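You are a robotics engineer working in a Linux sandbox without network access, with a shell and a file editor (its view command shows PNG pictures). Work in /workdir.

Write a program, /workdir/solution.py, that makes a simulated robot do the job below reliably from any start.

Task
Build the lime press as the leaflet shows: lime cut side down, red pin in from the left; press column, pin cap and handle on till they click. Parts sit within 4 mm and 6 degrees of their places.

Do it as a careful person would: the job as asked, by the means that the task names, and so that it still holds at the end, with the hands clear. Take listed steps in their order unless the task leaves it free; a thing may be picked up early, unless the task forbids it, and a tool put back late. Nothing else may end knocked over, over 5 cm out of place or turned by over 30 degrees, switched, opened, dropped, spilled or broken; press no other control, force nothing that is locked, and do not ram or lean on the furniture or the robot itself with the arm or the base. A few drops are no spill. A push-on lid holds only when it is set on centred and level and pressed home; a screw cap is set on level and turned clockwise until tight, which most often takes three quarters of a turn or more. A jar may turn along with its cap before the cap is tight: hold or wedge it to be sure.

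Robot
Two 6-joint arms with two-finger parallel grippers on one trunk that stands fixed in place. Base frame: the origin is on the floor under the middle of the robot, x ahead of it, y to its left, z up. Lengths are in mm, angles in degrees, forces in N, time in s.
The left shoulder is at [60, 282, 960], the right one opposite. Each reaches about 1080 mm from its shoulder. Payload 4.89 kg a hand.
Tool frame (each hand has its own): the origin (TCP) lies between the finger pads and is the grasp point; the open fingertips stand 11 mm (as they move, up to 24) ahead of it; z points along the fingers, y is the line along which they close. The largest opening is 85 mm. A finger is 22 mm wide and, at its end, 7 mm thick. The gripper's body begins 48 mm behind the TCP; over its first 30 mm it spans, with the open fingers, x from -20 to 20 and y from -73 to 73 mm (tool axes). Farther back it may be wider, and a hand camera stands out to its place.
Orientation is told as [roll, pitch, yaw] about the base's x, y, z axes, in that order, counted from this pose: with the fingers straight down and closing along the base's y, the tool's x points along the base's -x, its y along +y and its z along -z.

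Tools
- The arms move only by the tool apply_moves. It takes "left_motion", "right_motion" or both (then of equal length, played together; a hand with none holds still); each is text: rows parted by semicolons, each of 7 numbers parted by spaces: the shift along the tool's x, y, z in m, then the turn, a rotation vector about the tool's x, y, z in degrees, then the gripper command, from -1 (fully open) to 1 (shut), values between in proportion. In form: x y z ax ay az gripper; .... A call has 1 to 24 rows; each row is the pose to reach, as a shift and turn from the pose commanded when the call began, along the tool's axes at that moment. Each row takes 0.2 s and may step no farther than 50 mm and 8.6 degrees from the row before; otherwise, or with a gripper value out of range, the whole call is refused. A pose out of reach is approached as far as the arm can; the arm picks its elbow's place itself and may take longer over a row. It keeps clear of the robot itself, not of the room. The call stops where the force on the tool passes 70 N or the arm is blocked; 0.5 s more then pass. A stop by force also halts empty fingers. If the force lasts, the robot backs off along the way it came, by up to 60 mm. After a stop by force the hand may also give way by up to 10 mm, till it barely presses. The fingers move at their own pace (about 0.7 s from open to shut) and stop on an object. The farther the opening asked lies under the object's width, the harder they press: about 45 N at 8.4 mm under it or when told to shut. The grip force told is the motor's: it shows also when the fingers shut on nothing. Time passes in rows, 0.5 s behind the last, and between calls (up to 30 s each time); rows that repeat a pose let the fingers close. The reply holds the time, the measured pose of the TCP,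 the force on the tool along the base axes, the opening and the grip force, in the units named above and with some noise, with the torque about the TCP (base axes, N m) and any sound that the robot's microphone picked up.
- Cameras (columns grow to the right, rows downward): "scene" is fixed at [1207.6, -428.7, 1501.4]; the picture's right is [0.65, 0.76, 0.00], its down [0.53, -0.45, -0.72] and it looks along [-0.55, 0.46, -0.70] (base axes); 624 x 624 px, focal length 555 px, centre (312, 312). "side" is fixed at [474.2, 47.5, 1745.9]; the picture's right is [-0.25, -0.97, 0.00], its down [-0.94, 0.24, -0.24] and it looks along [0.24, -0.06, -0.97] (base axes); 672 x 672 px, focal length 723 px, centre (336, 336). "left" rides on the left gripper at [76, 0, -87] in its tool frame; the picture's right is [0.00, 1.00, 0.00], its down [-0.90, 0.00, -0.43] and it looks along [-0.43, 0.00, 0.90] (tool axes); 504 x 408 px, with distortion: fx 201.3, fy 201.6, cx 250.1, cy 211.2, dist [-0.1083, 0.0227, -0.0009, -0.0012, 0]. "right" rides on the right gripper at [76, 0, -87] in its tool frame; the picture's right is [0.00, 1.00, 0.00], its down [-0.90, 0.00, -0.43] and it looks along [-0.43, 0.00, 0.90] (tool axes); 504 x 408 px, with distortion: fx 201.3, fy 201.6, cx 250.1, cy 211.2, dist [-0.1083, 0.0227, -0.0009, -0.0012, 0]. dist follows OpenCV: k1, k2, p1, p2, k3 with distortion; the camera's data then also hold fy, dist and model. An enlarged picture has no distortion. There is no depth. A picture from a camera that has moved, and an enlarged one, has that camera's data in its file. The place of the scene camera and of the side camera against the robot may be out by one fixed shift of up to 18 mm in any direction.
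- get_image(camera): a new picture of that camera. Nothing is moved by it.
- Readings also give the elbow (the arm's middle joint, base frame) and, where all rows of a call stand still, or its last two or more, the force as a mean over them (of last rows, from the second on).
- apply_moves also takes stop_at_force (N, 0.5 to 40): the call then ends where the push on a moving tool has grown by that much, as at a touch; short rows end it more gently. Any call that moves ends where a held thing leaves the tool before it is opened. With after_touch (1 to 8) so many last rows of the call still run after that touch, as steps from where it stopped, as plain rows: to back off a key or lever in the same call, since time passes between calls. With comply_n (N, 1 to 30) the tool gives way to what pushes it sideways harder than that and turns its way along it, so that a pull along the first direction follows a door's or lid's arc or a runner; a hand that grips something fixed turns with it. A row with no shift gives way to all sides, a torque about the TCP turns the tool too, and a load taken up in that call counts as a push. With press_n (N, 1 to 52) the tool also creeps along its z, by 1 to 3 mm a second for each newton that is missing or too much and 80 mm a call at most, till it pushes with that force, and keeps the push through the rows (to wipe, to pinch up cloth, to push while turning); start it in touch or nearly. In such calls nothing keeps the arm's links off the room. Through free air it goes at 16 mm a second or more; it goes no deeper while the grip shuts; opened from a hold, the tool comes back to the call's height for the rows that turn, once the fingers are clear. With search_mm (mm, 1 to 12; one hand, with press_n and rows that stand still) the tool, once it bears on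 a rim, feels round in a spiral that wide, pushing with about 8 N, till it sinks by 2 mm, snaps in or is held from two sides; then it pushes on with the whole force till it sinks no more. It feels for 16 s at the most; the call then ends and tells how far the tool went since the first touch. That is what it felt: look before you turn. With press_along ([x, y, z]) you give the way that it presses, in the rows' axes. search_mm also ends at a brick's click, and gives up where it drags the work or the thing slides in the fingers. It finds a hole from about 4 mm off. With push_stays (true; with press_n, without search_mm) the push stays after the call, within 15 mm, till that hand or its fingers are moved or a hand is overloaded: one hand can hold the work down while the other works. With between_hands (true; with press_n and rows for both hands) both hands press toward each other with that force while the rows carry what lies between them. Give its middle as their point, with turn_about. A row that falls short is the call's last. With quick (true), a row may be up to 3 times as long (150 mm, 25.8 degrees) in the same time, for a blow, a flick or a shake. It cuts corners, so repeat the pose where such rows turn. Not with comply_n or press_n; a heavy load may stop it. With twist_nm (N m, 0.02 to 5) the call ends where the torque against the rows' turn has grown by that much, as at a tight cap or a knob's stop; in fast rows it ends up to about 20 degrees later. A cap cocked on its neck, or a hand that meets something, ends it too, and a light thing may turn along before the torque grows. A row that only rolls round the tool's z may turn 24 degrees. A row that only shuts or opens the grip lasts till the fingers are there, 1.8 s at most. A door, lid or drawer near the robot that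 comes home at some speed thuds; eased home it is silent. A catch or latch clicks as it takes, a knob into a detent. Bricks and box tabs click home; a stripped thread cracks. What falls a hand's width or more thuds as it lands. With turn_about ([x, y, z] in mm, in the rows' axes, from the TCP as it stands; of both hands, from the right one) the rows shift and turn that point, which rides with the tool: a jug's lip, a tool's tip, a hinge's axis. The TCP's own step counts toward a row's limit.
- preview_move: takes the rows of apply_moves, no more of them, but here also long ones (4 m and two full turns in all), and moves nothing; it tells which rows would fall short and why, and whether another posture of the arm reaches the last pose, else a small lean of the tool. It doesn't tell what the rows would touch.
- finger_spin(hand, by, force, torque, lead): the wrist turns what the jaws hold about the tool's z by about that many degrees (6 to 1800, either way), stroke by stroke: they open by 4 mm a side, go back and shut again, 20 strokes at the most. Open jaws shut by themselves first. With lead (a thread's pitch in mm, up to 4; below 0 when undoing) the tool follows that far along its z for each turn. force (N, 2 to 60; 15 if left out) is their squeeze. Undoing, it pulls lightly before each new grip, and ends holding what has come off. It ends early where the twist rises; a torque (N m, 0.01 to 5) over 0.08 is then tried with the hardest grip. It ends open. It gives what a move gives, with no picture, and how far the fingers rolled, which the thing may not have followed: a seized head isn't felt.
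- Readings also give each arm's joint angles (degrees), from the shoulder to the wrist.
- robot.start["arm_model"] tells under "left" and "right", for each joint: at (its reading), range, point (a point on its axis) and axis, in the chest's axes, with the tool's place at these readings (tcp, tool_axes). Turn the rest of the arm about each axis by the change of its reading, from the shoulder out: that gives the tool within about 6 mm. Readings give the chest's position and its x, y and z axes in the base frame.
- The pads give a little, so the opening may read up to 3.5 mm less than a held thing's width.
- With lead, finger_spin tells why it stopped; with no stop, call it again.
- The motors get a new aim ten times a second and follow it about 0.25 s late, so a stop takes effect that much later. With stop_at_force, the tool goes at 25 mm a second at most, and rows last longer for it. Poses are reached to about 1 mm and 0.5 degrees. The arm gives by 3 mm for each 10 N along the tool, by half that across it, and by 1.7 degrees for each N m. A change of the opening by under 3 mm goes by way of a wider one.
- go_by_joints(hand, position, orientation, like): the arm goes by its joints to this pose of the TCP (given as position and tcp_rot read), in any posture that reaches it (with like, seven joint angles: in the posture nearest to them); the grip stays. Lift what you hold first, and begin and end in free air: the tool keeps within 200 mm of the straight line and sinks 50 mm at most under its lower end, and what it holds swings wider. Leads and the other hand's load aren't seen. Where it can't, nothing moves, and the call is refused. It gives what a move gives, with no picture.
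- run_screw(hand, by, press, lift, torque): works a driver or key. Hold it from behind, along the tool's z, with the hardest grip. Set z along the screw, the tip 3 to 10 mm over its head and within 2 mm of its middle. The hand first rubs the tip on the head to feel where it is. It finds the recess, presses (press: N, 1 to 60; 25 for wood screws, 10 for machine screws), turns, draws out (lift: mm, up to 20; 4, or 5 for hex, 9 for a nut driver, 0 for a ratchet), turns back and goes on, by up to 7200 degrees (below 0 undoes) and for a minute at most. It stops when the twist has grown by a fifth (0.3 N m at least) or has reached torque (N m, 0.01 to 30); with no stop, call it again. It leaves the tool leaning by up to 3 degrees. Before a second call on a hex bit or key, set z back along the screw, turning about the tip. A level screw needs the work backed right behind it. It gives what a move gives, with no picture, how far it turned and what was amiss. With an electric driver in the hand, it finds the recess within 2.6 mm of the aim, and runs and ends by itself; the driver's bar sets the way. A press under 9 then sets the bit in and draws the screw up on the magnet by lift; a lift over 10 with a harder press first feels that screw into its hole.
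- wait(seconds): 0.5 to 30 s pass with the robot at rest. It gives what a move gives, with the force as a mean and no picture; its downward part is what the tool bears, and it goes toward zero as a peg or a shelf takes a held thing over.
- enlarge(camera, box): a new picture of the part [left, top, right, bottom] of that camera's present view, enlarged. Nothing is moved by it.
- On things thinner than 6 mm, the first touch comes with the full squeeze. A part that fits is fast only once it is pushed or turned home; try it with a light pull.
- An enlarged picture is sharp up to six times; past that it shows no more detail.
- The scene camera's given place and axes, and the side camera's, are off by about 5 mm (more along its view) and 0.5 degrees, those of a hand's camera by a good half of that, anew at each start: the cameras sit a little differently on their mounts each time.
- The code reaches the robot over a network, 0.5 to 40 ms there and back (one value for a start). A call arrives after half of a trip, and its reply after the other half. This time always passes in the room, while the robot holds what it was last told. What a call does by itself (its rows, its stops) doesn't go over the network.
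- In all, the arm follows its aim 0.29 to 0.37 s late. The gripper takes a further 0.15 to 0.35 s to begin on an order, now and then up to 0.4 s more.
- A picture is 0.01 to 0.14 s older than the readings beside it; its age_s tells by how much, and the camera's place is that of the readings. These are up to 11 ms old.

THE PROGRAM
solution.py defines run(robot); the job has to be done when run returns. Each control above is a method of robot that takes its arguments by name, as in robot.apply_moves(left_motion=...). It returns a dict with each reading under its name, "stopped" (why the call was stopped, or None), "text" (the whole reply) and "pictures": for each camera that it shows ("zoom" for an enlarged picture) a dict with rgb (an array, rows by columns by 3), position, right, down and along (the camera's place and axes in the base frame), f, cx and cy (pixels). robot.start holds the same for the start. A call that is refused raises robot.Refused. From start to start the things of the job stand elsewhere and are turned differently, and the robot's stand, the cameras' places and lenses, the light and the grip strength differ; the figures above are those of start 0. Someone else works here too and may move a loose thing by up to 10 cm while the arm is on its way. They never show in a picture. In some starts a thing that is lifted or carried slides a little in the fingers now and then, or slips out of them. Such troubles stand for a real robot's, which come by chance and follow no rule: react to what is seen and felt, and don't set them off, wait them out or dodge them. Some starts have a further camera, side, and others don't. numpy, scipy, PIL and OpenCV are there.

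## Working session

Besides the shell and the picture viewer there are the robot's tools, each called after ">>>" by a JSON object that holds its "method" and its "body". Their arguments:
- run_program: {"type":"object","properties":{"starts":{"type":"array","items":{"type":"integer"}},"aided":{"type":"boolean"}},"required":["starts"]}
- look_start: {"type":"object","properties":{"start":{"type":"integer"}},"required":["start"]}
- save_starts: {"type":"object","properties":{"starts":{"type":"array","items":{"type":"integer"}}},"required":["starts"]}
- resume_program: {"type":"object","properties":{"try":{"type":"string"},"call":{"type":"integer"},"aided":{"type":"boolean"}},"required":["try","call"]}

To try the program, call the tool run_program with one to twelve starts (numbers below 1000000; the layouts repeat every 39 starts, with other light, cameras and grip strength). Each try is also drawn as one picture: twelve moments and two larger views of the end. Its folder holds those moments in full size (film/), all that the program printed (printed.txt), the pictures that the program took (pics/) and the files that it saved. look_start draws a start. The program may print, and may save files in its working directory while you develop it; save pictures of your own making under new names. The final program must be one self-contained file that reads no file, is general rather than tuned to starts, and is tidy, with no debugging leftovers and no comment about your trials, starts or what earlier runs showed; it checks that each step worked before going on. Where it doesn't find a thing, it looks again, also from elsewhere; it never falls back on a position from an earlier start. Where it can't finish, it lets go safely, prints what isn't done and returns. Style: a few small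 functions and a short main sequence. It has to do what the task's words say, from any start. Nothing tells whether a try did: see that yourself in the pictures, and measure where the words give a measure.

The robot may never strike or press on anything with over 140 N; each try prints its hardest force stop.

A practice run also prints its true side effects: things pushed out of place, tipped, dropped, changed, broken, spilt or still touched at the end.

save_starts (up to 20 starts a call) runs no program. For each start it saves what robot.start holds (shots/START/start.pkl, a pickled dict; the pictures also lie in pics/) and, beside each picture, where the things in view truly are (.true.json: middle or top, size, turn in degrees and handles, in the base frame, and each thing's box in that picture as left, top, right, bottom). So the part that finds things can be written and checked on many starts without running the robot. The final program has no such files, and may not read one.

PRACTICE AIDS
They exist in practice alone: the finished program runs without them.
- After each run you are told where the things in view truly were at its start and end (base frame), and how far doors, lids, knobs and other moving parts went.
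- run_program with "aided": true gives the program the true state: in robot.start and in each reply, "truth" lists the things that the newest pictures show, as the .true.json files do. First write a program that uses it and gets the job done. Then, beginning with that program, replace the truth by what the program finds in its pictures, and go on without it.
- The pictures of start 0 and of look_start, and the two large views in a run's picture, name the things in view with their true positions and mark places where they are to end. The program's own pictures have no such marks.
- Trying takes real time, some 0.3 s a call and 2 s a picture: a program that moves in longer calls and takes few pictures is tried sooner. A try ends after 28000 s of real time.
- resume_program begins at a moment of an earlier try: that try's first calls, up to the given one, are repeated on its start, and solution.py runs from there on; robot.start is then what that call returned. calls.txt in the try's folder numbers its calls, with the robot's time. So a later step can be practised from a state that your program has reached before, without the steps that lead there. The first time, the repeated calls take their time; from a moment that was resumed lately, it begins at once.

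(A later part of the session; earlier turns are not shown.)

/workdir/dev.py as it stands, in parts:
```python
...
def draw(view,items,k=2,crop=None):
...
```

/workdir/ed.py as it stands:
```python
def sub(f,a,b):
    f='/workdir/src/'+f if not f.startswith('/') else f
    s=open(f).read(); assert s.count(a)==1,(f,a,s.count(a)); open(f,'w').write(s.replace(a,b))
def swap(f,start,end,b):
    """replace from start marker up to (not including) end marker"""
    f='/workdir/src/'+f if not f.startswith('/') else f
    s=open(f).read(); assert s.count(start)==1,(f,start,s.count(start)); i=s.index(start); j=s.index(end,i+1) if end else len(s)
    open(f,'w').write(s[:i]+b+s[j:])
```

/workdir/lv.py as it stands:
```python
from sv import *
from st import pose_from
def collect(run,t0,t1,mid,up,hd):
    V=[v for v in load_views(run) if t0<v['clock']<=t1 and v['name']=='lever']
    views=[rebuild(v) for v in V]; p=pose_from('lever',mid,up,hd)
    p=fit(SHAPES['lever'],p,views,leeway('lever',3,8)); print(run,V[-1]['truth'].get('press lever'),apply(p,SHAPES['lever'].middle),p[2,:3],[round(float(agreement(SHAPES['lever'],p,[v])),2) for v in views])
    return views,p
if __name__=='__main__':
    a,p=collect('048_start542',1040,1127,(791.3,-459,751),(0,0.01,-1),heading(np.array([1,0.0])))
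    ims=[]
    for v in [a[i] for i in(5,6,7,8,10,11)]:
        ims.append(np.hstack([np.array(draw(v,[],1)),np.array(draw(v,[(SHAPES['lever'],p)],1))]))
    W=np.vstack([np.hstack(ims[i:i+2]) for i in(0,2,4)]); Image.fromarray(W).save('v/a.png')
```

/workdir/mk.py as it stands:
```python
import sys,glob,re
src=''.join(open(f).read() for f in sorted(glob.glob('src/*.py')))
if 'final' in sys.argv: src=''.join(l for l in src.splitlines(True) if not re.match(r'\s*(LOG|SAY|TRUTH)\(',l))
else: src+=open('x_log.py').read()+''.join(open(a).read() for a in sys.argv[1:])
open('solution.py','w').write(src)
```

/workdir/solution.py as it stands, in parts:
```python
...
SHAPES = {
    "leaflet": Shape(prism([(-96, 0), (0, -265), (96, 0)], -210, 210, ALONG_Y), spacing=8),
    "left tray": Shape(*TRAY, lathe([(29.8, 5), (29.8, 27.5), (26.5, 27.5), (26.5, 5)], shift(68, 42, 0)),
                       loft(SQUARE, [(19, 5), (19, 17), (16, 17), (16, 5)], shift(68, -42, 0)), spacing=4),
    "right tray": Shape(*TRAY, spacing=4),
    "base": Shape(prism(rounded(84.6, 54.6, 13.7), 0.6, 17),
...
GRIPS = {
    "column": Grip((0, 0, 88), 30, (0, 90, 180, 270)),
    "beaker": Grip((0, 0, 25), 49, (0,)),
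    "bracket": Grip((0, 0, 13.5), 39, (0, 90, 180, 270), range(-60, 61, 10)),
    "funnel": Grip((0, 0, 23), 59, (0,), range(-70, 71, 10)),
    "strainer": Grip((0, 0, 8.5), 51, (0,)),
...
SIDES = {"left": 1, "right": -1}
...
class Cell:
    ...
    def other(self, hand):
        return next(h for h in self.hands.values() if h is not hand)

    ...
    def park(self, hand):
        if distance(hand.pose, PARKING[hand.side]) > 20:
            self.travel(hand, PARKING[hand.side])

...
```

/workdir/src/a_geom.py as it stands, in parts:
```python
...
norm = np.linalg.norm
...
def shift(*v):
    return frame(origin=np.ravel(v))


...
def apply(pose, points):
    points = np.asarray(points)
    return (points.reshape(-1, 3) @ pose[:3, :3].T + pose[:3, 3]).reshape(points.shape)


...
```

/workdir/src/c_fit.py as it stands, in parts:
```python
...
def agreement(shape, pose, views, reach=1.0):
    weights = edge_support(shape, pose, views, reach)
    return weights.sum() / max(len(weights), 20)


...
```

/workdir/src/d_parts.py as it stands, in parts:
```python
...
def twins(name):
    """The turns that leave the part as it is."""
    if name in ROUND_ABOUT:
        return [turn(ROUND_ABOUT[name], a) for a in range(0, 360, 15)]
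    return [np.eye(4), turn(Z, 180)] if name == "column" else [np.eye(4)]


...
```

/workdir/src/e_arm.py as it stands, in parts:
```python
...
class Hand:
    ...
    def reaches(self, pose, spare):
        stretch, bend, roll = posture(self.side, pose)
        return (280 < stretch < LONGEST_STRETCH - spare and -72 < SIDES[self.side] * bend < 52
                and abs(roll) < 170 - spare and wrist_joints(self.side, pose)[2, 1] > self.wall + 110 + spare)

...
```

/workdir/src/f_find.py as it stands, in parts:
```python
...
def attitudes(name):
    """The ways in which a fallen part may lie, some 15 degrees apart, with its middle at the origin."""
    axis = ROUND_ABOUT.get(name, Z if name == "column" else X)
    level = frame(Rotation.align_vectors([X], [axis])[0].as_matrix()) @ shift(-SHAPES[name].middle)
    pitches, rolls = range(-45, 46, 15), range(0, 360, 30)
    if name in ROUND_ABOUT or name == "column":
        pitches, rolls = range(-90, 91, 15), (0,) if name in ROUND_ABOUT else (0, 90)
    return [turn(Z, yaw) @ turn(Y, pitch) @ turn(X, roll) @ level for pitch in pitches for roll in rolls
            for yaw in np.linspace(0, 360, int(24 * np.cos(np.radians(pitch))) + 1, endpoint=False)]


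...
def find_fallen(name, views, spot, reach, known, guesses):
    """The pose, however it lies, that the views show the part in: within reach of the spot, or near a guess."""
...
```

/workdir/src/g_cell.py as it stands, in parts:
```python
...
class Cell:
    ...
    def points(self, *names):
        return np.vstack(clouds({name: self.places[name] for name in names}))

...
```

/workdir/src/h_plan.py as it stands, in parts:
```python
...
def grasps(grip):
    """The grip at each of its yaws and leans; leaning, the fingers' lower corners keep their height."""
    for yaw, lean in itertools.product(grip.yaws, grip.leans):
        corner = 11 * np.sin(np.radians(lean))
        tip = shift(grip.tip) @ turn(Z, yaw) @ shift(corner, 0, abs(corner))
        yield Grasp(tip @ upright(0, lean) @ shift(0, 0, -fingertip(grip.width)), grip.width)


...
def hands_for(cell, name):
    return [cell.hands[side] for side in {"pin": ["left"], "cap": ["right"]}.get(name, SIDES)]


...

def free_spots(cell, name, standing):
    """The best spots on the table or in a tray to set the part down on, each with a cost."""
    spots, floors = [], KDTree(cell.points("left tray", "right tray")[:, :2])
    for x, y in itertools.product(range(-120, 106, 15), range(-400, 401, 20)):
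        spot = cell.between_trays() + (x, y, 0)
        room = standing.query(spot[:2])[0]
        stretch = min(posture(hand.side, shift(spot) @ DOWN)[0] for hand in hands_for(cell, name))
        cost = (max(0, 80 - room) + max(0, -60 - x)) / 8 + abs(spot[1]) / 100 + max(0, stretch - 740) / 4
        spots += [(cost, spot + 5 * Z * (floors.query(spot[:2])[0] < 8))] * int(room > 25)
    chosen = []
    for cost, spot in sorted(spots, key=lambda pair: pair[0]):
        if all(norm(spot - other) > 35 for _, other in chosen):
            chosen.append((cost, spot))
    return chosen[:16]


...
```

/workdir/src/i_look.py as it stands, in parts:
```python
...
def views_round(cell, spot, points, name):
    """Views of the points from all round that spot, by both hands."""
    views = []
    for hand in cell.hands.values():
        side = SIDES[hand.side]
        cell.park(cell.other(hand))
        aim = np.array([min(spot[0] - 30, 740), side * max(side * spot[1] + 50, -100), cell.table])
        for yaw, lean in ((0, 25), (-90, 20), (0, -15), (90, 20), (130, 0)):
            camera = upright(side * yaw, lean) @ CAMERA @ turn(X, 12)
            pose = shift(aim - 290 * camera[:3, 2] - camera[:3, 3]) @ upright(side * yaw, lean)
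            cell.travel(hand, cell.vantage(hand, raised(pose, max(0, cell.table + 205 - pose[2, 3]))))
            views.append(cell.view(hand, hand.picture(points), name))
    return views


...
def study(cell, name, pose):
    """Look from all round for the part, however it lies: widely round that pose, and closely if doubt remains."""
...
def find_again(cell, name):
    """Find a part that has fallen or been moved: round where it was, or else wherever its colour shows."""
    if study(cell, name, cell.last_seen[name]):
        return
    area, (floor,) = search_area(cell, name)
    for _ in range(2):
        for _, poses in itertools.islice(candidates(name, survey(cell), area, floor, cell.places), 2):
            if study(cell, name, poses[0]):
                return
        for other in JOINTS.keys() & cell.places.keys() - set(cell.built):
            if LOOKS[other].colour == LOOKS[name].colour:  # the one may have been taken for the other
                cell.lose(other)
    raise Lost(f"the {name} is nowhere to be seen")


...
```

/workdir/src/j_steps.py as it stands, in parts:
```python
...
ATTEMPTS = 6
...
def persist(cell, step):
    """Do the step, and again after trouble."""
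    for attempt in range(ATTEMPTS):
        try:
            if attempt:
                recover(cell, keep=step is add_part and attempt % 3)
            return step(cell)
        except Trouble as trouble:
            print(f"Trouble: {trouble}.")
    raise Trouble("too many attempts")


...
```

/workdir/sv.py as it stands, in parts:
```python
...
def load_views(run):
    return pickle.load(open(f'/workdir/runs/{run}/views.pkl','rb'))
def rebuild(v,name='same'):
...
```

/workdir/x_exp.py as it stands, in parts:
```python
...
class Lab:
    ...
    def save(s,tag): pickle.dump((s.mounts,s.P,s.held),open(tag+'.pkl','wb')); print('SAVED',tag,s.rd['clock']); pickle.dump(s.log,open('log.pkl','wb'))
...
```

```bash
cd /workdir && cat > /tmp/p.py <<'E'
from ed import *
sub('h_plan.py','''def free_spots(cell, name, standing):
''','''def can_take_from(cell, name, spot):
    return any(hand.reaches(shift(spot) @ twin @ grasp.pose, 25) for twin in twins(name)
               for grasp in grasps(GRIPS[name]) for hand in hands_for(cell, name) if twin[2, 2] > 0.99)


def free_spots(cell, name, standing):
''')
sub('h_plan.py','''    chosen = []
    for cost, spot in sorted(spots, key=lambda pair: pair[0]):
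        if all(norm(spot - other) > 35 for _, other in chosen):
            chosen.append((cost, spot))
    return chosen[:16]
''','''    chosen = [(np.inf, cell.points(name).mean(0))]
    for cost, spot in sorted(spots, key=lambda pair: pair[0]):
        if len(chosen) < 17 and all(norm(spot - other) > 35 for _, other in chosen) and can_take_from(cell, name, spot):
            chosen.append((cost, spot))
    return chosen[1:]
''')
sub('f_find.py',"pitches, rolls = range(-45, 46, 15), range(0, 360, 30)","pitches, rolls = range(-75, 76, 15), range(0, 360, 30)")
sub('i_look.py','''    if study(cell, name, cell.last_seen[name]):
        return
    area''','''    if study(cell, name, cell.last_seen[name]):
        return
    area''')
sub('j_steps.py','''    for attempt in range(ATTEMPTS):
        try:''','''    for attempt in range(2 * ATTEMPTS):
        try:''')
E
python3 - < /tmp/p.py; cat > /tmp/l4.py <<'E'
from lv import *
import time
V=[v for v in load_views('048_start523') if 560<v['clock']<=670 and v['name']=='lever']
print(len(V),[round(v['clock']) for v in V]); print(V[-1]['truth'].get('press lever'))
for G in (V[:10],V[10:]):
    views=[rebuild(v) for v in G]; known={k:v for k,v in G[0]['things'].items() if k!='lever'}
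    t=time.process_time()
    p=find_fallen('lever',views,np.array([790,20,740.]),150,known,[])
    print(apply(p,SHAPES['lever'].middle),p[2,:3],agreement(SHAPES['lever'],p,views),time.process_time()-t)
views=[rebuild(v) for v in V[:10]]
p=find_fallen('lever',views,np.array([790,20,740.]),150,known,[])
ims=[np.array(draw(v,[(SHAPES['lever'],p)],1)) for v in views[:9]]
Image.fromarray(np.vstack([np.hstack(ims[i:i+3]) for i in (0,3,6)])).save('v/a.png')
E
PYTHONPATH=.:$PYTHONPATH python3 /tmp/l4.py
```

```text
20 [565, 569, 573, 578, 580, 589, 593, 597, 601, 604, 628, 633, 637, 641, 644, 652, 656, 660, 664, 667]
{'name': 'press lever', 'centre': [792.0, -14.0, 796.0], 'size': [42.0, 28.0, 134.0], 'yaw': 43.0, 'tilt': 146, 'foot_top_z': [727.0, 866.0]}
[725.71  43.93 754.74] [ 0.02 -0.44 -0.9 ] 0.20355361505608374 17.963129424
[784.28 -14.28 799.81] [0.86 0.3  0.41] 0.19231662876737618 19.018423177999995
```

View /workdir/v/a.png

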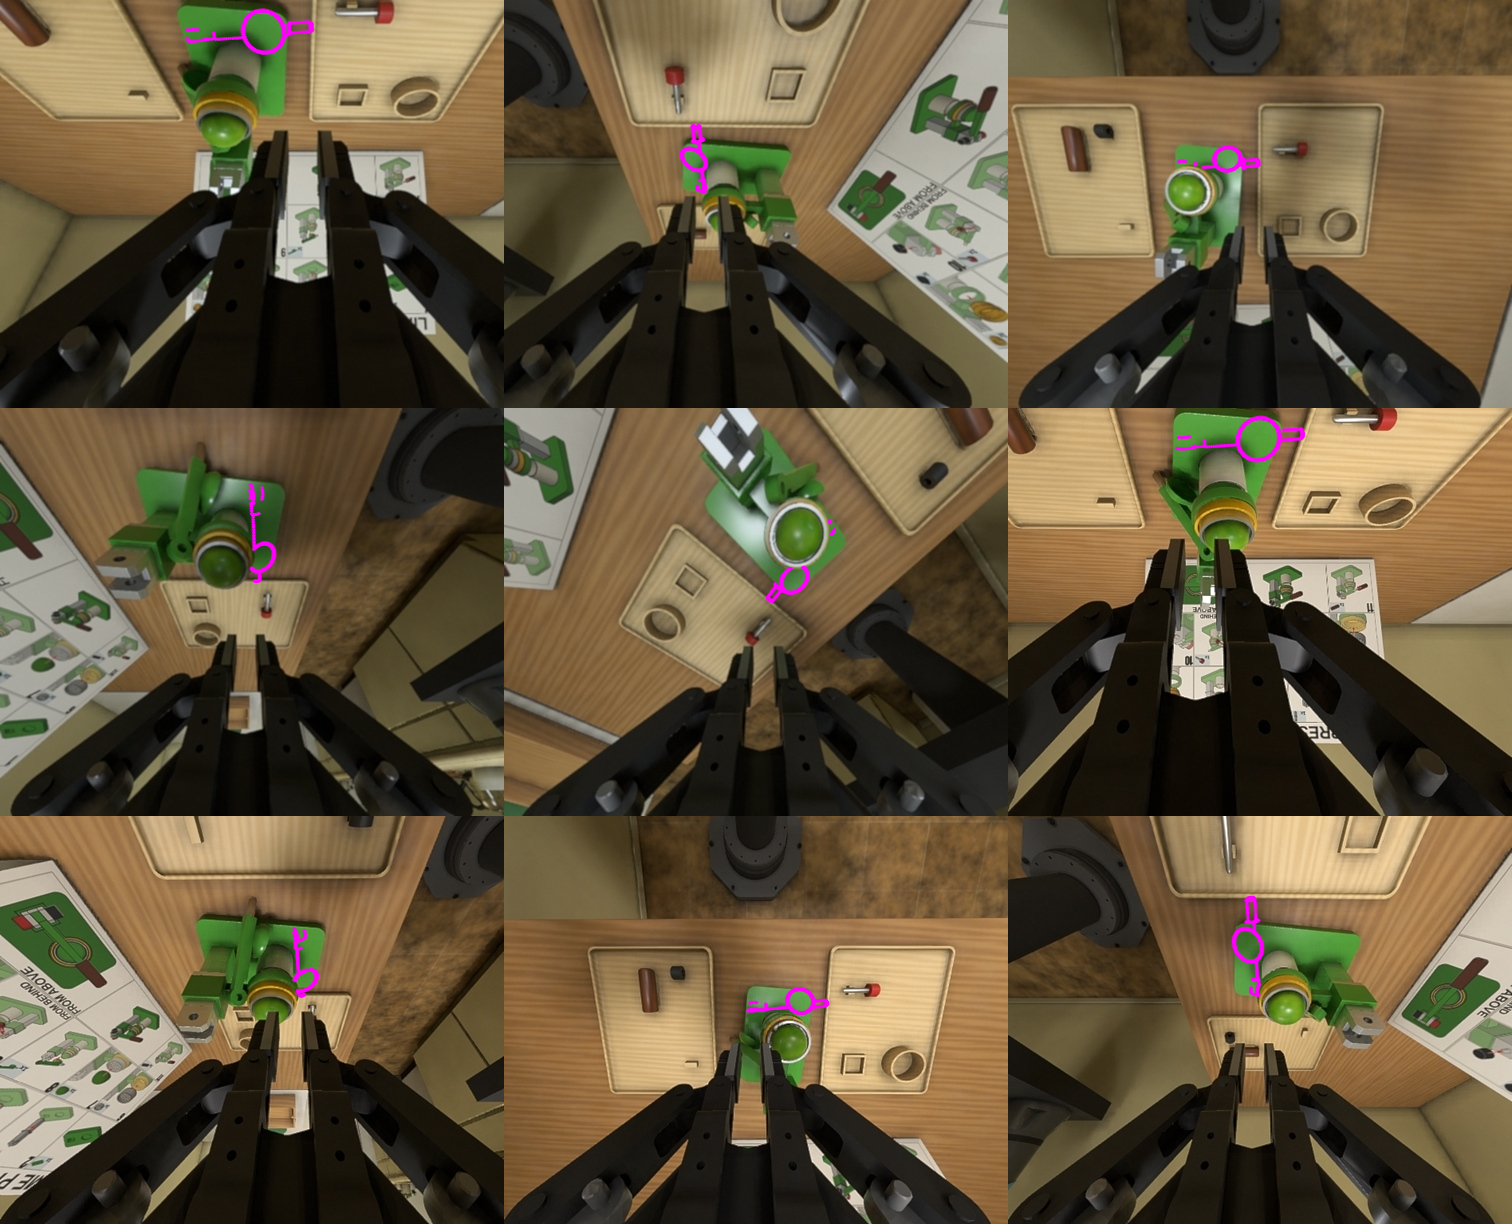

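```bash
cd /workdir && cat > /tmp/p.py <<'E'
from ed import *
sub('f_find.py',"range(-75, 76, 15), range(0, 360, 30)","range(-60, 61, 15), range(0, 360, 30)")
sub('i_look.py','''        side = SIDES[hand.side]
        cell.park(cell.other(hand))
''','''        side, hand.asked_gap = SIDES[hand.side], 85
        cell.park(cell.other(hand))
''')
E
python3 - < /tmp/p.py; (time timeout 280 python3 mock.py 0 4 cap pin lever v) 2>&1 | cut -c1-220; python3 mk.py final && python3 lint.py; wc -l solution.py
```

```text
ok lever s0 L17 [ 827. -250.]: [r 131 w10 51>44] 1 relays [[0.0, 0.9, -0.5], [-0.0, 0.0, 1.0]] cpu20
ok lever s1 L18 [ 807. -181.]: [r 130 w10 50>57] 1 relays [[0.0, -0.9, -0.5], [-0.0, 0.0, 1.0]] cpu18
ok lever s2 L8 [ 839. -213.]: 0 relays [[-0.0, 0.0, 1.0]] cpu1
ok lever s3 L18 [951. -95.]: [r 157 w10 43>71] 1 relays [[0.0, -0.8, -0.5], [-0.0, -0.0, 1.0]] cpu14
ok pin s0 L8 [705.   9.]: 0 relays [[0.3, 0.2, 0.9]] cpu1
ok pin s1 L0 [724. 155.]: 0 relays [[-0.8, 0.2, -0.5]] cpu1
ok pin s2 L9 [821.  92.]: [l 15 w22 17>10] 1 relays [[0.3, 0.2, 0.9], [-0.0, 0.2, -1.0]] cpu12
ok pin s3 L8 [748. 106.]: [l 21 w8 70>20] 1 relays [[0.0, -1.0, 0.0], [0.0, 0.2, -1.0]] cpu15
ok cap s0 L8 [ 680. -265.]: [r 35 w22 50>35] 1 relays [[-0.0, 1.0, 0.0], [0.1, 0.0, 1.0]] cpu8
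ok cap s1 L0 [726. -57.]: [r 10 w16 23>0] 1 relays [[-0.9, -0.0, -0.5], [-0.7, -0.0, -0.7]] cpu10
ok cap s2 L9 [ 662. -112.]: 0 relays [[0.3, 0.0, 1.0]] cpu1
ok cap s3 L8 [733. -56.]: 0 relays [[0.0, -1.0, 0.0]] cpu2

real	0m52.574s
user	1m41.706s
sys	0m0.417s
1988 lines; long: []
used once: ['run']
undefined: set()
unused in edges {'eye', 'screens', 'most'}
longest: [(26, '__init__'), (25, 'push_home'), (25, 'find_fallen'), (22, 'fit_together'), (20, 'approach'), (19, 'slide_base'), (19, 'plan_relay'), (19, 'candidates')]
leftovers: []
1988 solution.py
```

```bash
cd /workdir && cp solution.py old/final_049.py && cp -r src old/src11
```

```text
(no output)
```

>>> {"method": "run_program", "body": {"starts": [589,590,593,596,597,599,602,603,604,605,606,607]}}

```text
start 589: the program ran to its end; ended at 1060 s after 542 calls; force stops 0; side effects: none; picture: runs/049_start589/film.png
truly, at the start (base frame, mm): press base middle [893.0, -33.0, 749.0], turned -93.0 degrees; juice beaker middle [944.0, -275.0, 771.0], turned -90.0 degrees; ring bracket middle [814.0, 200.0, 762.0], turned -90.0 degrees; press funnel middle [903.0, 86.0, 762.0], turned 74.0 degrees; press strainer middle [839.0, -294.0, 753.0], turned 0.0 degrees; key lime half middle [718.0, -374.0, 751.0], turned 65.0 degrees; press lever middle [901.0, -175.0, 759.0], turned -90.0 degrees; pivot pin middle [802.0, 111.0, 756.0], turned 90.0 degrees; press column middle [1054.0, 217.0, 812.0], turned 58.0 degrees; pin cap middle [774.0, -185.0, 756.0], turned 95.0 degrees; lever handle middle [802.0, -235.0, 757.0], turned -90.0 degrees; right press parts tray middle [862.0, -230.0, 748.0], turned -90.0 degrees
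truly, at the end (base frame, mm): press base middle [800.0, -34.0, 749.0], turned -91.0 degrees; juice beaker middle [780.0, -33.0, 778.0], turned -92.0 degrees; ring bracket middle [812.0, -34.0, 838.0], turned -92.0 degrees; press funnel middle [781.0, -34.0, 826.0], turned 72.0 degrees; press strainer middle [780.0, -34.0, 843.0], turned 14.0 degrees; key lime half middle [781.0, -34.0, 857.0], turned 1.0 degrees; press lever middle [799.0, -34.0, 873.0], turned -92.0 degrees; pivot pin middle [856.0, -33.0, 878.0], turned -159.0 degrees; press column middle [855.0, -35.0, 818.0], turned 88.0 degrees; pin cap middle [855.0, -58.0, 879.0], turned 175.0 degrees; lever handle middle [721.0, -31.0, 875.0], turned -92.0 degrees
Trouble: the cap has slipped from the right hand.
The press is built.

start 590: the program ran to its end; ended at 713 s after 393 calls; force stops 0; side effects: none; picture: runs/049_start590/film.png
truly, at the start (base frame, mm): press base middle [858.0, 15.0, 749.0], turned -75.0 degrees; juice beaker middle [890.0, -204.0, 771.0], turned -16.0 degrees; ring bracket middle [764.0, 250.0, 762.0], turned -90.0 degrees; press funnel middle [876.0, 365.0, 756.0], turned -77.0 degrees; press strainer middle [890.0, -308.0, 748.0], turned 159.0 degrees; key lime half middle [667.0, -309.0, 751.0], turned -14.0 degrees; press lever middle [851.0, -125.0, 759.0], turned -90.0 degrees; pivot pin middle [752.0, 161.0, 756.0], turned 90.0 degrees; press column middle [716.0, -24.0, 812.0], turned 31.0 degrees; pin cap middle [724.0, -135.0, 756.0], turned 96.0 degrees; lever handle middle [752.0, -185.0, 757.0], turned -90.0 degrees; left press parts tray middle [812.0, 210.0, 754.0], turned -90.0 degrees; right press parts tray middle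 [812.0, -180.0, 748.0], turned -90.0 degrees
truly, at the end (base frame, mm): press base middle [858.0, 15.0, 749.0], turned -75.0 degrees; juice beaker middle [839.0, 9.0, 778.0], turned 0.0 degrees; ring bracket middle [869.0, 17.0, 838.0], turned -75.0 degrees; press funnel middle [839.0, 9.0, 826.0], turned -91.0 degrees; press strainer middle [839.0, 8.0, 843.0], turned 145.0 degrees; key lime half middle [839.0, 9.0, 857.0], turned 2.0 degrees; press lever middle [856.0, 14.0, 873.0], turned -75.0 degrees; pivot pin middle [911.0, 31.0, 878.0], turned -74.0 degrees; press column middle [911.0, 29.0, 818.0], turned 105.0 degrees; pin cap middle [917.0, 7.0, 879.0], turned 14.0 degrees; lever handle middle [781.0, -6.0, 875.0], turned -75.0 degrees
Trouble: the fingers missed the beaker.
The press is built.

start 593: the program ran to its end; ended at 574 s after 329 calls; force stops 0; side effects: none; picture: runs/049_start593/film.png
truly, at the start (base frame, mm): press base middle [849.0, -37.0, 749.0], turned -98.0 degrees; juice beaker middle [619.0, -380.0, 766.0], turned -52.0 degrees; ring bracket middle [714.0, 200.0, 762.0], turned -90.0 degrees; press funnel middle [918.0, 184.0, 757.0], turned -74.0 degrees; press strainer middle [920.0, -154.0, 748.0], turned 89.0 degrees; key lime half middle [715.0, -289.0, 756.0], turned 40.0 degrees; press lever middle [801.0, -175.0, 759.0], turned -90.0 degrees; pivot pin middle [702.0, 111.0, 756.0], turned 90.0 degrees; press column middle [668.0, -58.0, 812.0], turned 56.0 degrees; pin cap middle [674.0, -185.0, 756.0], turned 90.0 degrees; lever handle middle [702.0, -235.0, 757.0], turned -90.0 degrees; left press parts tray middle [762.0, 160.0, 754.0], turned -90.0 degrees; right press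 parts tray middle [762.0, -230.0, 748.0], turned -90.0 degrees
truly, at the end (base frame, mm): press base middle [849.0, -37.0, 749.0], turned -98.0 degrees; juice beaker middle [829.0, -34.0, 778.0], turned -45.0 degrees; ring bracket middle [860.0, -39.0, 838.0], turned -98.0 degrees; press funnel middle [828.0, -36.0, 826.0], turned -77.0 degrees; press strainer middle [829.0, -36.0, 843.0], turned 96.0 degrees; key lime half middle [829.0, -36.0, 857.0], turned 1.0 degrees; press lever middle [847.0, -38.0, 873.0], turned -97.0 degrees; pivot pin middle [903.0, -43.0, 878.0], turned -17.0 degrees; press column middle [903.0, -45.0, 818.0], turned 82.0 degrees; pin cap middle [900.0, -68.0, 879.0], turned -120.0 degrees; lever handle middle [769.0, -28.0, 875.0], turned -97.0 degrees
The press is built.

start 596: the program ran to its end; ended at 1514 s after 782 calls; force stops 0; side effects: none; picture: runs/049_start596/film.png
truly, at the start (base frame, mm): press base middle [743.0, -34.0, 749.0], turned 111.0 degrees; juice beaker middle [862.0, -276.0, 771.0], turned -178.0 degrees; ring bracket middle [764.0, 200.0, 762.0], turned -90.0 degrees; press funnel middle [806.0, 316.0, 756.0], turned -113.0 degrees; press strainer middle [900.0, -404.0, 748.0], turned -60.0 degrees; key lime half middle [798.0, -412.0, 751.0], turned 30.0 degrees; press lever middle [881.0, -184.0, 759.0], turned -102.0 degrees; pivot pin middle [752.0, 111.0, 756.0], turned 90.0 degrees; press column middle [972.0, 144.0, 812.0], turned 140.0 degrees; pin cap middle [755.0, -168.0, 756.0], turned 82.0 degrees; lever handle middle [772.0, -222.0, 757.0], turned -102.0 degrees; left press parts tray middle [812.0, 160.0, 754.0], turned -90.0 degrees; right press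 parts tray middle [832.0, -230.0, 748.0], turned -102.0 degrees
truly, at the end (base frame, mm): press base middle [798.0, -32.0, 749.0], turned -89.0 degrees; juice beaker middle [777.0, -32.0, 778.0], turned -164.0 degrees; ring bracket middle [809.0, -32.0, 838.0], turned -90.0 degrees; press funnel middle [778.0, -32.0, 826.0], turned -126.0 degrees; press strainer middle [778.0, -32.0, 843.0], turned -29.0 degrees; key lime half middle [779.0, -33.0, 857.0], turned -13.0 degrees; press lever middle [796.0, -33.0, 873.0], turned -89.0 degrees; pivot pin middle [853.0, -30.0, 878.0], turned -109.0 degrees; press column middle [853.0, -32.0, 818.0], turned 90.0 degrees; pin cap middle [852.0, -55.0, 879.0], turned -133.0 degrees; lever handle middle [718.0, -35.0, 875.0], turned -89.0 degrees
Trouble: the handle did not go home.
Trouble: the handle did not go home.
Trouble: the handle did not go home.
The press is built.

start 597: the program ran to its end; ended at 631 s after 370 calls; force stops 0; side effects: none; picture: runs/049_start597/film.png
truly, at the start (base frame, mm): press base middle [889.0, -24.0, 749.0], turned -86.0 degrees; juice beaker middle [1041.0, -324.0, 766.0], turned 71.0 degrees; ring bracket middle [814.0, 200.0, 762.0], turned -90.0 degrees; press funnel middle [1024.0, 96.0, 757.0], turned -27.0 degrees; press strainer middle [941.0, -277.0, 753.0], turned 52.0 degrees; key lime half middle [845.0, -353.0, 751.0], turned 92.0 degrees; press lever middle [901.0, -175.0, 759.0], turned -90.0 degrees; pivot pin middle [802.0, 111.0, 756.0], turned 90.0 degrees; press column middle [903.0, 330.0, 812.0], turned 42.0 degrees; pin cap middle [774.0, -185.0, 756.0], turned 97.0 degrees; lever handle middle [802.0, -235.0, 757.0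], turned -90.0 degrees; right press parts tray middle [862.0, -230.0, 748.0], turned -90.0 degrees; left press parts tray middle [862.0, 160.0, 754.0], turned -90.0 degrees
truly, at the end (base frame, mm): press base middle [804.0, -35.0, 749.0], turned -86.0 degrees; juice beaker middle [784.0, -36.0, 778.0], turned 90.0 degrees; ring bracket middle [815.0, -34.0, 838.0], turned -86.0 degrees; press funnel middle [783.0, -36.0, 826.0], turned -65.0 degrees; press strainer middle [783.0, -37.0, 843.0], turned 71.0 degrees; key lime half middle [783.0, -37.0, 857.0], turned -175.0 degrees; press lever middle [802.0, -35.0, 873.0], turned -86.0 degrees; pivot pin middle [858.0, -29.0, 878.0], turned -41.0 degrees; press column middle [858.0, -31.0, 818.0], turned 94.0 degrees; pin cap middle [860.0, -54.0, 878.0], turned -7.0 degrees; lever handle middle [724.0, -42.0, 875.0], turned -85.0 degrees
The press is built.

start 599: the program ran to its end; ended at 573 s after 331 calls; force stops 0; side effects: none; picture: runs/049_start599/film.png
truly, at the start (base frame, mm): press base middle [725.0, 14.0, 749.0], turned -96.0 degrees; juice beaker middle [705.0, -356.0, 766.0], turned 150.0 degrees; ring bracket middle [661.0, 349.0, 757.0], turned 109.0 degrees; press funnel middle [738.0, 167.0, 762.0], turned 154.0 degrees; press strainer middle [744.0, -202.0, 753.0], turned 6.0 degrees; key lime half middle [793.0, -356.0, 751.0], turned 13.0 degrees; press lever middle [751.0, -125.0, 759.0], turned -90.0 degrees; pivot pin middle [652.0, 161.0, 756.0], turned 90.0 degrees; press column middle [879.0, 45.0, 812.0], turned -74.0 degrees; pin cap middle [624.0, -135.0, 756.0], turned 94.0 degrees; lever handle middle [652.0, -185.0, 757.0], turned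 -90.0 degrees; left press parts tray middle [712.0, 210.0, 754.0], turned -90.0 degrees; right press parts tray middle [712.0, -180.0, 748.0], turned -90.0 degrees
truly, at the end (base frame, mm): press base middle [725.0, 14.0, 749.0], turned -96.0 degrees; juice beaker middle [705.0, 15.0, 778.0], turned -175.0 degrees; ring bracket middle [736.0, 13.0, 838.0], turned -96.0 degrees; press funnel middle [706.0, 16.0, 826.0], turned 167.0 degrees; press strainer middle [705.0, 16.0, 843.0], turned 32.0 degrees; key lime half middle [705.0, 15.0, 857.0], turned 9.0 degrees; press lever middle [723.0, 14.0, 873.0], turned -96.0 degrees; pivot pin middle [780.0, 10.0, 878.0], turned -38.0 degrees; press column middle [780.0, 9.0, 818.0], turned -96.0 degrees; pin cap middle [777.0, -14.0, 878.0], turned -12.0 degrees; lever handle middle [645.0, 22.0, 875.0], turned -96.0 degrees
The press is built.

start 602: the program ran to its end; ended at 571 s after 332 calls; force stops 0; side effects: none; picture: runs/049_start602/film.png
truly, at the start (base frame, mm): press base middle [802.0, -78.0, 749.0], turned -90.0 degrees; juice beaker middle [652.0, -423.0, 766.0], turned 146.0 degrees; ring bracket middle [764.0, 90.0, 762.0], turned -5.0 degrees; press funnel middle [921.0, 52.0, 757.0], turned -14.0 degrees; press strainer middle [769.0, -407.0, 748.0], turned -28.0 degrees; key lime half middle [640.0, -121.0, 751.0], turned 179.0 degrees; press lever middle [801.0, -225.0, 759.0], turned -90.0 degrees; pivot pin middle [702.0, 61.0, 756.0], turned 90.0 degrees; press column middle [948.0, 188.0, 812.0], turned -102.0 degrees; pin cap middle [674.0, -235.0, 756.0], turned 92.0 degrees; lever handle middle [702.0, -285.0, 757.0], turned -90.0 degrees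; right press parts tray middle [762.0, -280.0, 748.0], turned -90.0 degrees; left press parts tray middle [762.0, 110.0, 754.0], turned -90.0 degrees
truly, at the end (base frame, mm): press base middle [802.0, -78.0, 749.0], turned -90.0 degrees; juice beaker middle [781.0, -78.0, 778.0], turned 176.0 degrees; ring bracket middle [813.0, -78.0, 838.0], turned -89.0 degrees; press funnel middle [782.0, -78.0, 826.0], turned -31.0 degrees; press strainer middle [782.0, -78.0, 843.0], turned 61.0 degrees; key lime half middle [782.0, -78.0, 857.0], turned 179.0 degrees; press lever middle [800.0, -78.0, 873.0], turned -90.0 degrees; pivot pin middle [857.0, -76.0, 879.0], turned -1.0 degrees; press column middle [857.0, -78.0, 818.0], turned -89.0 degrees; pin cap middle [857.0, -101.0, 879.0], turned -177.0 degrees; lever handle middle [722.0, -78.0, 875.0], turned -90.0 degrees
The press is built.

start 603: the program ran to its end; ended at 808 s after 440 calls; force stops 0; side effects: none; picture: runs/049_start603/film.png
truly, at the start (base frame, mm): press base middle [779.0, -50.0, 749.0], turned -87.0 degrees; juice beaker middle [738.0, -366.0, 766.0], turned 67.0 degrees; ring bracket middle [714.0, 200.0, 762.0], turned -90.0 degrees; press funnel middle [887.0, 284.0, 756.0], turned -27.0 degrees; press strainer middle [776.0, -254.0, 753.0], turned -177.0 degrees; key lime half middle [944.0, -203.0, 751.0], turned 176.0 degrees; press lever middle [801.0, -175.0, 759.0], turned -90.0 degrees; pivot pin middle [702.0, 111.0, 756.0], turned 90.0 degrees; press column middle [762.0, 276.0, 812.0], turned 91.0 degrees; pin cap middle [674.0, -185.0, 756.0], turned 93.0 degrees; lever handle middle [702.0, -235.0, 757.0], turned -90.0 degrees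; left press parts tray middle [762.0, 160.0, 754.0], turned -90.0 degrees; right press parts tray middle [762.0, -230.0, 748.0], turned -90.0 degrees
truly, at the end (base frame, mm): press base middle [779.0, -50.0, 749.0], turned -87.0 degrees; juice beaker middle [759.0, -51.0, 778.0], turned 86.0 degrees; ring bracket middle [791.0, -50.0, 838.0], turned -87.0 degrees; press funnel middle [759.0, -51.0, 826.0], turned -53.0 degrees; press strainer middle [759.0, -50.0, 843.0], turned -159.0 degrees; key lime half middle [760.0, -51.0, 857.0], turned 163.0 degrees; press lever middle [777.0, -50.0, 873.0], turned -87.0 degrees; pivot pin middle [834.0, -45.0, 878.0], turned -151.0 degrees; press column middle [834.0, -47.0, 818.0], turned 93.0 degrees; pin cap middle [836.0, -70.0, 879.0], turned -173.0 degrees; lever handle middle [699.0, -54.0, 875.0], turned -87.0 degrees
Trouble: the cap has slipped from the right hand.
The press is built.

start 604: the program ran to its end; ended at 828 s after 453 calls; force stops 0; side effects: none; picture: runs/049_start604/film.png
truly, at the start (base frame, mm): press base middle [851.0, 14.0, 749.0], turned 73.0 degrees; juice beaker middle [922.0, -243.0, 771.0], turned 88.0 degrees; ring bracket middle [814.0, 250.0, 762.0], turned -90.0 degrees; press funnel middle [1023.0, 283.0, 757.0], turned -153.0 degrees; press strainer middle [834.0, -376.0, 748.0], turned -127.0 degrees; key lime half middle [1014.0, -294.0, 751.0], turned 110.0 degrees; press lever middle [901.0, -125.0, 759.0], turned -90.0 degrees; pivot pin middle [802.0, 161.0, 756.0], turned 90.0 degrees; press column middle [787.0, 347.0, 812.0], turned 35.0 degrees; pin cap middle [774.0, -135.0, 756.0], turned 96.0 degrees; lever handle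 middle [802.0, -185.0, 757.0], turned -90.0 degrees; left press parts tray middle [862.0, 210.0, 754.0], turned -90.0 degrees
truly, at the end (base frame, mm): press base middle [798.0, 19.0, 749.0], turned -91.0 degrees; juice beaker middle [778.0, 19.0, 778.0], turned 89.0 degrees; ring bracket middle [810.0, 20.0, 838.0], turned -92.0 degrees; press funnel middle [779.0, 21.0, 826.0], turned -83.0 degrees; press strainer middle [779.0, 20.0, 843.0], turned -54.0 degrees; key lime half middle [779.0, 21.0, 857.0], turned -178.0 degrees; press lever middle [797.0, 20.0, 873.0], turned -92.0 degrees; pivot pin middle [854.0, 20.0, 879.0], turned -178.0 degrees; press column middle [853.0, 18.0, 818.0], turned 88.0 degrees; pin cap middle [853.0, -5.0, 879.0], turned 179.0 degrees; lever handle middle [719.0, 23.0, 875.0], turned -92.0 degrees
Trouble: the funnel has slipped from the left hand.
The press is built.

start 605: the program ran to its end; ended at 639 s after 368 calls; force stops 0; side effects: none; picture: runs/049_start605/film.png
truly, at the start (base frame, mm): press base middle [769.0, -71.0, 749.0], turned -86.0 degrees; juice beaker middle [818.0, -411.0, 766.0], turned 95.0 degrees; ring bracket middle [664.0, 150.0, 762.0], turned -90.0 degrees; press funnel middle [780.0, 152.0, 762.0], turned -90.0 degrees; press strainer middle [633.0, -75.0, 748.0], turned 17.0 degrees; key lime half middle [678.0, -478.0, 751.0], turned -122.0 degrees; press lever middle [751.0, -225.0, 759.0], turned -90.0 degrees; pivot pin middle [652.0, 61.0, 756.0], turned 90.0 degrees; press column middle [778.0, 286.0, 812.0], turned 176.0 degrees; pin cap middle [624.0, -235.0, 756.0], turned 92.0 degrees; lever handle middle [652.0, -285.0, 757.0], turned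 -90.0 degrees; right press parts tray middle [712.0, -280.0, 748.0], turned -90.0 degrees; left press parts tray middle [712.0, 110.0, 754.0], turned -90.0 degrees
truly, at the end (base frame, mm): press base middle [769.0, -71.0, 749.0], turned -86.0 degrees; juice beaker middle [750.0, -73.0, 778.0], turned 113.0 degrees; ring bracket middle [780.0, -70.0, 838.0], turned -86.0 degrees; press funnel middle [749.0, -73.0, 826.0], turned -99.0 degrees; press strainer middle [749.0, -74.0, 843.0], turned 21.0 degrees; key lime half middle [750.0, -73.0, 857.0], turned -103.0 degrees; press lever middle [767.0, -71.0, 873.0], turned -86.0 degrees; pivot pin middle [824.0, -65.0, 878.0], turned -142.0 degrees; press column middle [824.0, -67.0, 818.0], turned 94.0 degrees; pin cap middle [826.0, -90.0, 879.0], turned -144.0 degrees; lever handle middle [689.0, -77.0, 875.0], turned -86.0 degrees
The press is built.

start 606: the program ran to its end; ended at 643 s after 363 calls; force stops 0; side effects: none; picture: runs/049_start606/film.png
truly, at the start (base frame, mm): press base middle [753.0, 25.0, 749.0], turned -92.0 degrees; juice beaker middle [877.0, -171.0, 766.0], turned 54.0 degrees; ring bracket middle [664.0, 250.0, 762.0], turned -90.0 degrees; press funnel middle [673.0, 378.0, 756.0], turned 109.0 degrees; press strainer middle [829.0, -307.0, 748.0], turned -89.0 degrees; key lime half middle [607.0, -16.0, 751.0], turned -86.0 degrees; press lever middle [751.0, -125.0, 759.0], turned -90.0 degrees; pivot pin middle [652.0, 161.0, 756.0], turned 90.0 degrees; press column middle [594.0, 81.0, 812.0], turned 41.0 degrees; pin cap middle [624.0, -135.0, 756.0], turned 94.0 degrees; lever handle middle [652.0, -185.0, 757.0], turned -90.0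 degrees; right press parts tray middle [712.0, -180.0, 748.0], turned -90.0 degrees; left press parts tray middle [712.0, 210.0, 754.0], turned -90.0 degrees
truly, at the end (base frame, mm): press base middle [753.0, 25.0, 749.0], turned -92.0 degrees; juice beaker middle [734.0, 26.0, 778.0], turned 52.0 degrees; ring bracket middle [765.0, 25.0, 838.0], turned -93.0 degrees; press funnel middle [733.0, 26.0, 826.0], turned 75.0 degrees; press strainer middle [734.0, 25.0, 843.0], turned -18.0 degrees; key lime half middle [733.0, 26.0, 857.0], turned -102.0 degrees; press lever middle [751.0, 25.0, 873.0], turned -92.0 degrees; pivot pin middle [808.0, 25.0, 878.0], turned -134.0 degrees; press column middle [808.0, 23.0, 818.0], turned 87.0 degrees; pin cap middle [807.0, 0.0, 878.0], turned -180.0 degrees; lever handle middle [673.0, 28.0, 875.0], turned -92.0 degrees
The press is built.

start 607: the program ran to its end; ended at 713 s after 396 calls; force stops 0; side effects: none; picture: runs/049_start607/film.png
truly, at the start (base frame, mm): press base middle [682.0, -37.0, 749.0], turned 81.0 degrees; juice beaker middle [830.0, -279.0, 766.0], turned -83.0 degrees; ring bracket middle [614.0, 200.0, 762.0], turned -90.0 degrees; press funnel middle [580.0, 295.0, 756.0], turned -98.0 degrees; press strainer middle [837.0, -176.0, 748.0], turned 60.0 degrees; key lime half middle [661.0, -409.0, 751.0], turned 133.0 degrees; press lever middle [701.0, -175.0, 759.0], turned -90.0 degrees; pivot pin middle [602.0, 111.0, 756.0], turned 90.0 degrees; press column middle [551.0, 0.0, 812.0], turned 168.0 degrees; pin cap middle [574.0, -185.0, 756.0], turned 92.0 degrees; lever handle middle [602.0, -235.0, 757.0], turned -90.0 degrees; left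 press parts tray middle [662.0, 160.0, 754.0], turned -90.0 degrees; right press parts tray middle [662.0, -230.0, 748.0], turned -90.0 degrees
truly, at the end (base frame, mm): press base middle [683.0, -31.0, 749.0], turned -91.0 degrees; juice beaker middle [663.0, -30.0, 778.0], turned -85.0 degrees; ring bracket middle [695.0, -32.0, 838.0], turned -91.0 degrees; press funnel middle [664.0, -31.0, 826.0], turned -130.0 degrees; press strainer middle [664.0, -32.0, 843.0], turned 73.0 degrees; key lime half middle [664.0, -32.0, 857.0], turned 162.0 degrees; press lever middle [682.0, -32.0, 873.0], turned -90.0 degrees; pivot pin middle [739.0, -30.0, 879.0], turned -101.0 degrees; press column middle [738.0, -32.0, 818.0], turned 89.0 degrees; pin cap middle [738.0, -55.0, 879.0], turned -154.0 degrees; lever handle middle [604.0, -32.0, 875.0], turned -90.0 degrees
Trouble: the bracket has slipped from the left hand.
The press is built.
```

```bash
cd /workdir; ls runs/049_start596 runs/049_start596/film; grep -n "press_n\|heard\|stopped" runs/049_start596/calls.txt | tail -5 | cut -c1-250; sed -n 400,420p runs/049_start596/calls.txt | cut -c1-200
```

```text
runs/049_start596:
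calls.txt
film
film.png
pics
printed.txt
solution.py

runs/049_start596/film:
00_0s.png
01_46s.png
02_104s.png
03_151s.png
04_219s.png
05_367s.png
06_508s.png
07_789s.png
08_925s.png
09_1092s.png
10_1348s.png
11_1514s.png
400 750.1 s enlarge
401 753.1 s apply_moves
402 753.1 s enlarge
403 758.4 s apply_moves
404 761.7 s apply_moves
405 761.8 s enlarge
406 765.9 s apply_moves
407 765.9 s enlarge
408 770.0 s apply_moves
409 770.1 s enlarge
410 774.2 s apply_moves
411 774.2 s enlarge
412 777.1 s apply_moves
413 777.2 s enlarge
414 788.8 s apply_moves
415 793.0 s apply_moves
416 793.0 s enlarge
417 797.1 s apply_moves
418 797.1 s enlarge
419 801.3 s apply_moves
420 801.3 s enlarge
```

View /workdir/runs/049_start596/film.png

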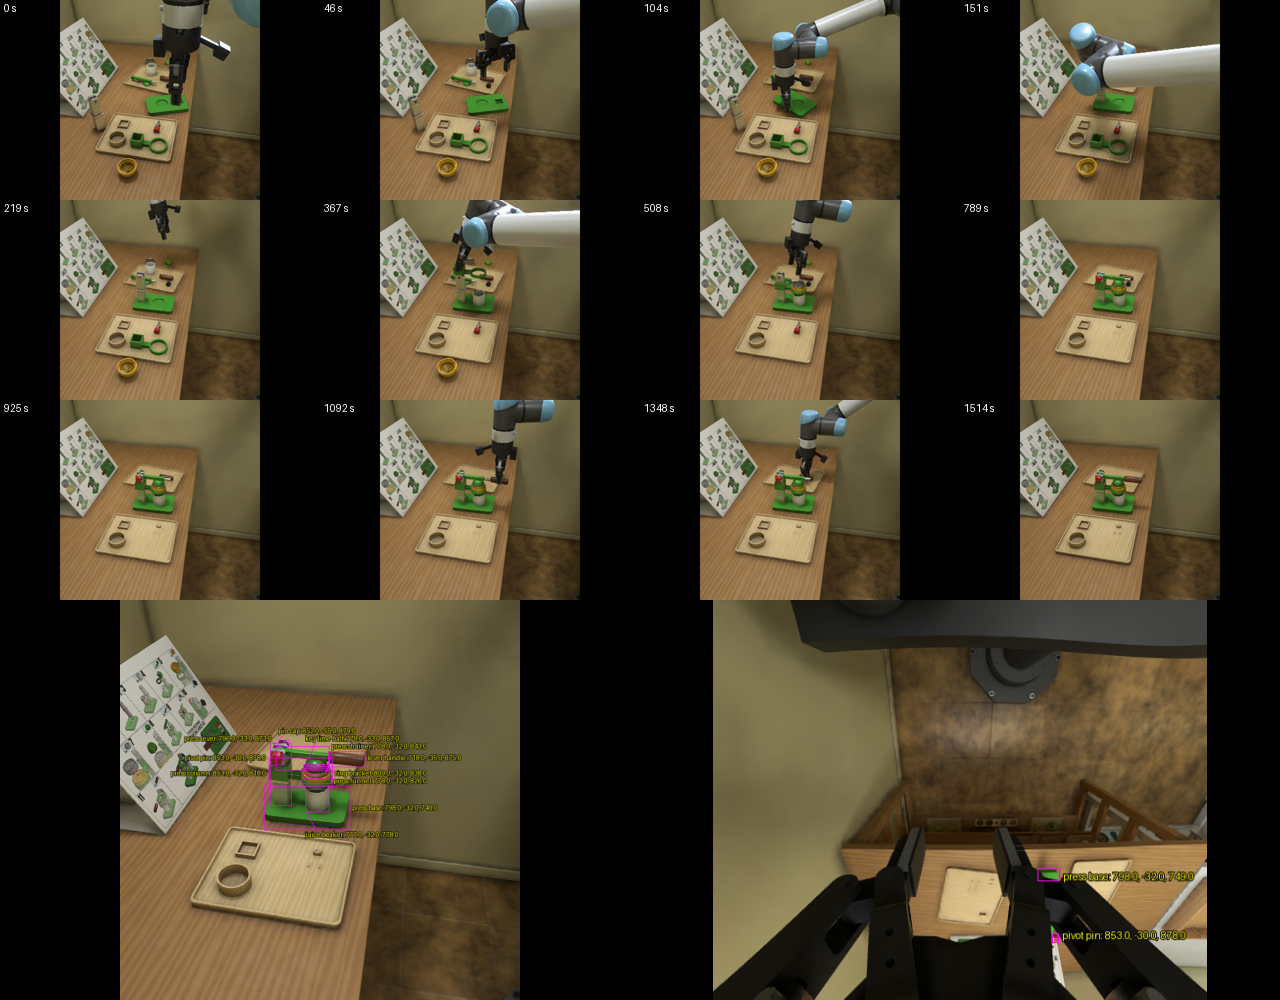

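```bash
cd /workdir && cat pm.py gaps.py rp.py | head -90; ls runs/049_start596/pics | grep png | wc -l; ls runs/049_start596/pics | grep png | tail -130 | tr '\n' ' '
```

```text
import sys,glob,os
from PIL import Image,ImageDraw
run,a,b=sys.argv[1],int(sys.argv[2]),int(sys.argv[3]); cols=int(sys.argv[4]) if len(sys.argv)>4 else 4
fs=sorted((int(os.path.basename(f).split('_')[0]),f) for f in glob.glob(f'runs/{run}/pics/*zoom.png'))
fs=[(n,f) for n,f in fs if a<=n<=b]; W=1500//cols; H=W*408//504
im=Image.new('RGB',(W*cols,H*((len(fs)+cols-1)//cols)))
for i,(n,f) in enumerate(fs):
    t=Image.open(f).convert('RGB').resize((W,H)); ImageDraw.Draw(t).text((4,4),str(n),fill=(255,255,0)); im.paste(t,(i%cols*W,i//cols*H))
im.save('v/pm.png'); print(len(fs))
import sys,glob,os,json
import numpy as np
# list picture numbers where a study (views_round) starts: wide pictures after calibration
for run in sys.argv[1:]:
    fs=sorted((int(os.path.basename(f).split('_')[0]),json.load(open(f))) for f in glob.glob(f'runs/{run}/pics/*zoom.json'))
    print(run,' '.join(f"{n}:{j['position'][2]:.0f}" for n,j in fs[22:]))
from dev import *
import dev
class R: start={k:v for s in SIDES for k,v in {s+'_position':[360,285*SIDES[s],1100],s+'_tcp_rot':[0,0,0],s+'_finger_gap':85}.items()}
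def vw(c,run,n,side,gap=85):
    p=pic(f'runs/{run}/pics/{n:03d}_zoom.png'); v=View(side,p,c.mounts,c.woods)
    v.tool=v.given@inv(CAMERA); v.screens=apply(v.tool,hand_shape(gap).triangles[:FINGER_TRIANGLES]); return v
def calib(c,run,left,right,base):
    views=[vw(c,run,n,'left') for n in left]+[vw(c,run,n,'right') for n in right]
    base,=fit_together([SHAPES["base"]], [base], [(10, 10, 15, 0, 0, 5)], [views], (14, 12, 10, 8, 6, 4, 3, 2, 1.5, 1, 1, 0.7, 0.7, 0.7), SIDES)
    c.places['base']=base; c.table=base[2,3]; return base
236
325_zoom.png 334_zoom.png 336_zoom.png 338_zoom.png 340_zoom.png 342_zoom.png 344_zoom.png 348_zoom.png 350_zoom.png 352_zoom.png 354_zoom.png 356_zoom.png 359_zoom.png 361_zoom.png 364_zoom.png 366_zoom.png 368_zoom.png 370_zoom.png 372_zoom.png 374_zoom.png 376_zoom.png 379_zoom.png 383_zoom.png 386_zoom.png 395_zoom.png 397_zoom.png 401_zoom.png 403_zoom.png 405_zoom.png 407_zoom.png 409_zoom.png 413_zoom.png 416_zoom.png 426_zoom.png 428_zoom.png 431_zoom.png 433_zoom.png 435_zoom.png 437_zoom.png 440_zoom.png 443_zoom.png 445_zoom.png 447_zoom.png 449_zoom.png 452_zoom.png 454_zoom.png 456_zoom.png 458_zoom.png 460_zoom.png 464_zoom.png 466_zoom.png 468_zoom.png 470_zoom.png 472_zoom.png 475_zoom.png 477_zoom.png 479_zoom.png 481_zoom.png 484_zoom.png 487_zoom.png 489_zoom.png 491_zoom.png 493_zoom.png 495_zoom.png 499_zoom.png 502_zoom.png 525_zoom.png 527_zoom.png 529_zoom.png 531_zoom.png 535_zoom.png 537_zoom.png 539_zoom.png 541_zoom.png 543_zoom.png 546_zoom.png 548_zoom.png 550_zoom.png 552_zoom.png 554_zoom.png 558_zoom.png 560_zoom.png 562_zoom.png 564_zoom.png 566_zoom.png 569_zoom.png 571_zoom.png 573_zoom.png 575_zoom.png 577_zoom.png 581_zoom.png 583_zoom.png 586_zoom.png 588_zoom.png 590_zoom.png 594_zoom.png 598_zoom.png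 651_zoom.png 653_zoom.png 655_zoom.png 707_zoom.png 709_zoom.png 711_zoom.png 769_zoom.png 771_zoom.png 773_zoom.png 775_zoom.png 777_zoom.png 780_zoom.png 782_zoom.png 784_zoom.png 786_zoom.png 788_zoom.png 791_zoom.png 794_zoom.png 796_zoom.png 798_zoom.png 800_zoom.png 803_zoom.png 805_zoom.png 807_zoom.png 809_zoom.png 811_zoom.png 813_zoom.png 815_zoom.png 817_zoom.png 819_zoom.png 821_zoom.png 825_zoom.png 828_zoom.png 
```

```bash
cd /workdir && python3 pm.py 049_start596 401 530 7
```

```text
43
```

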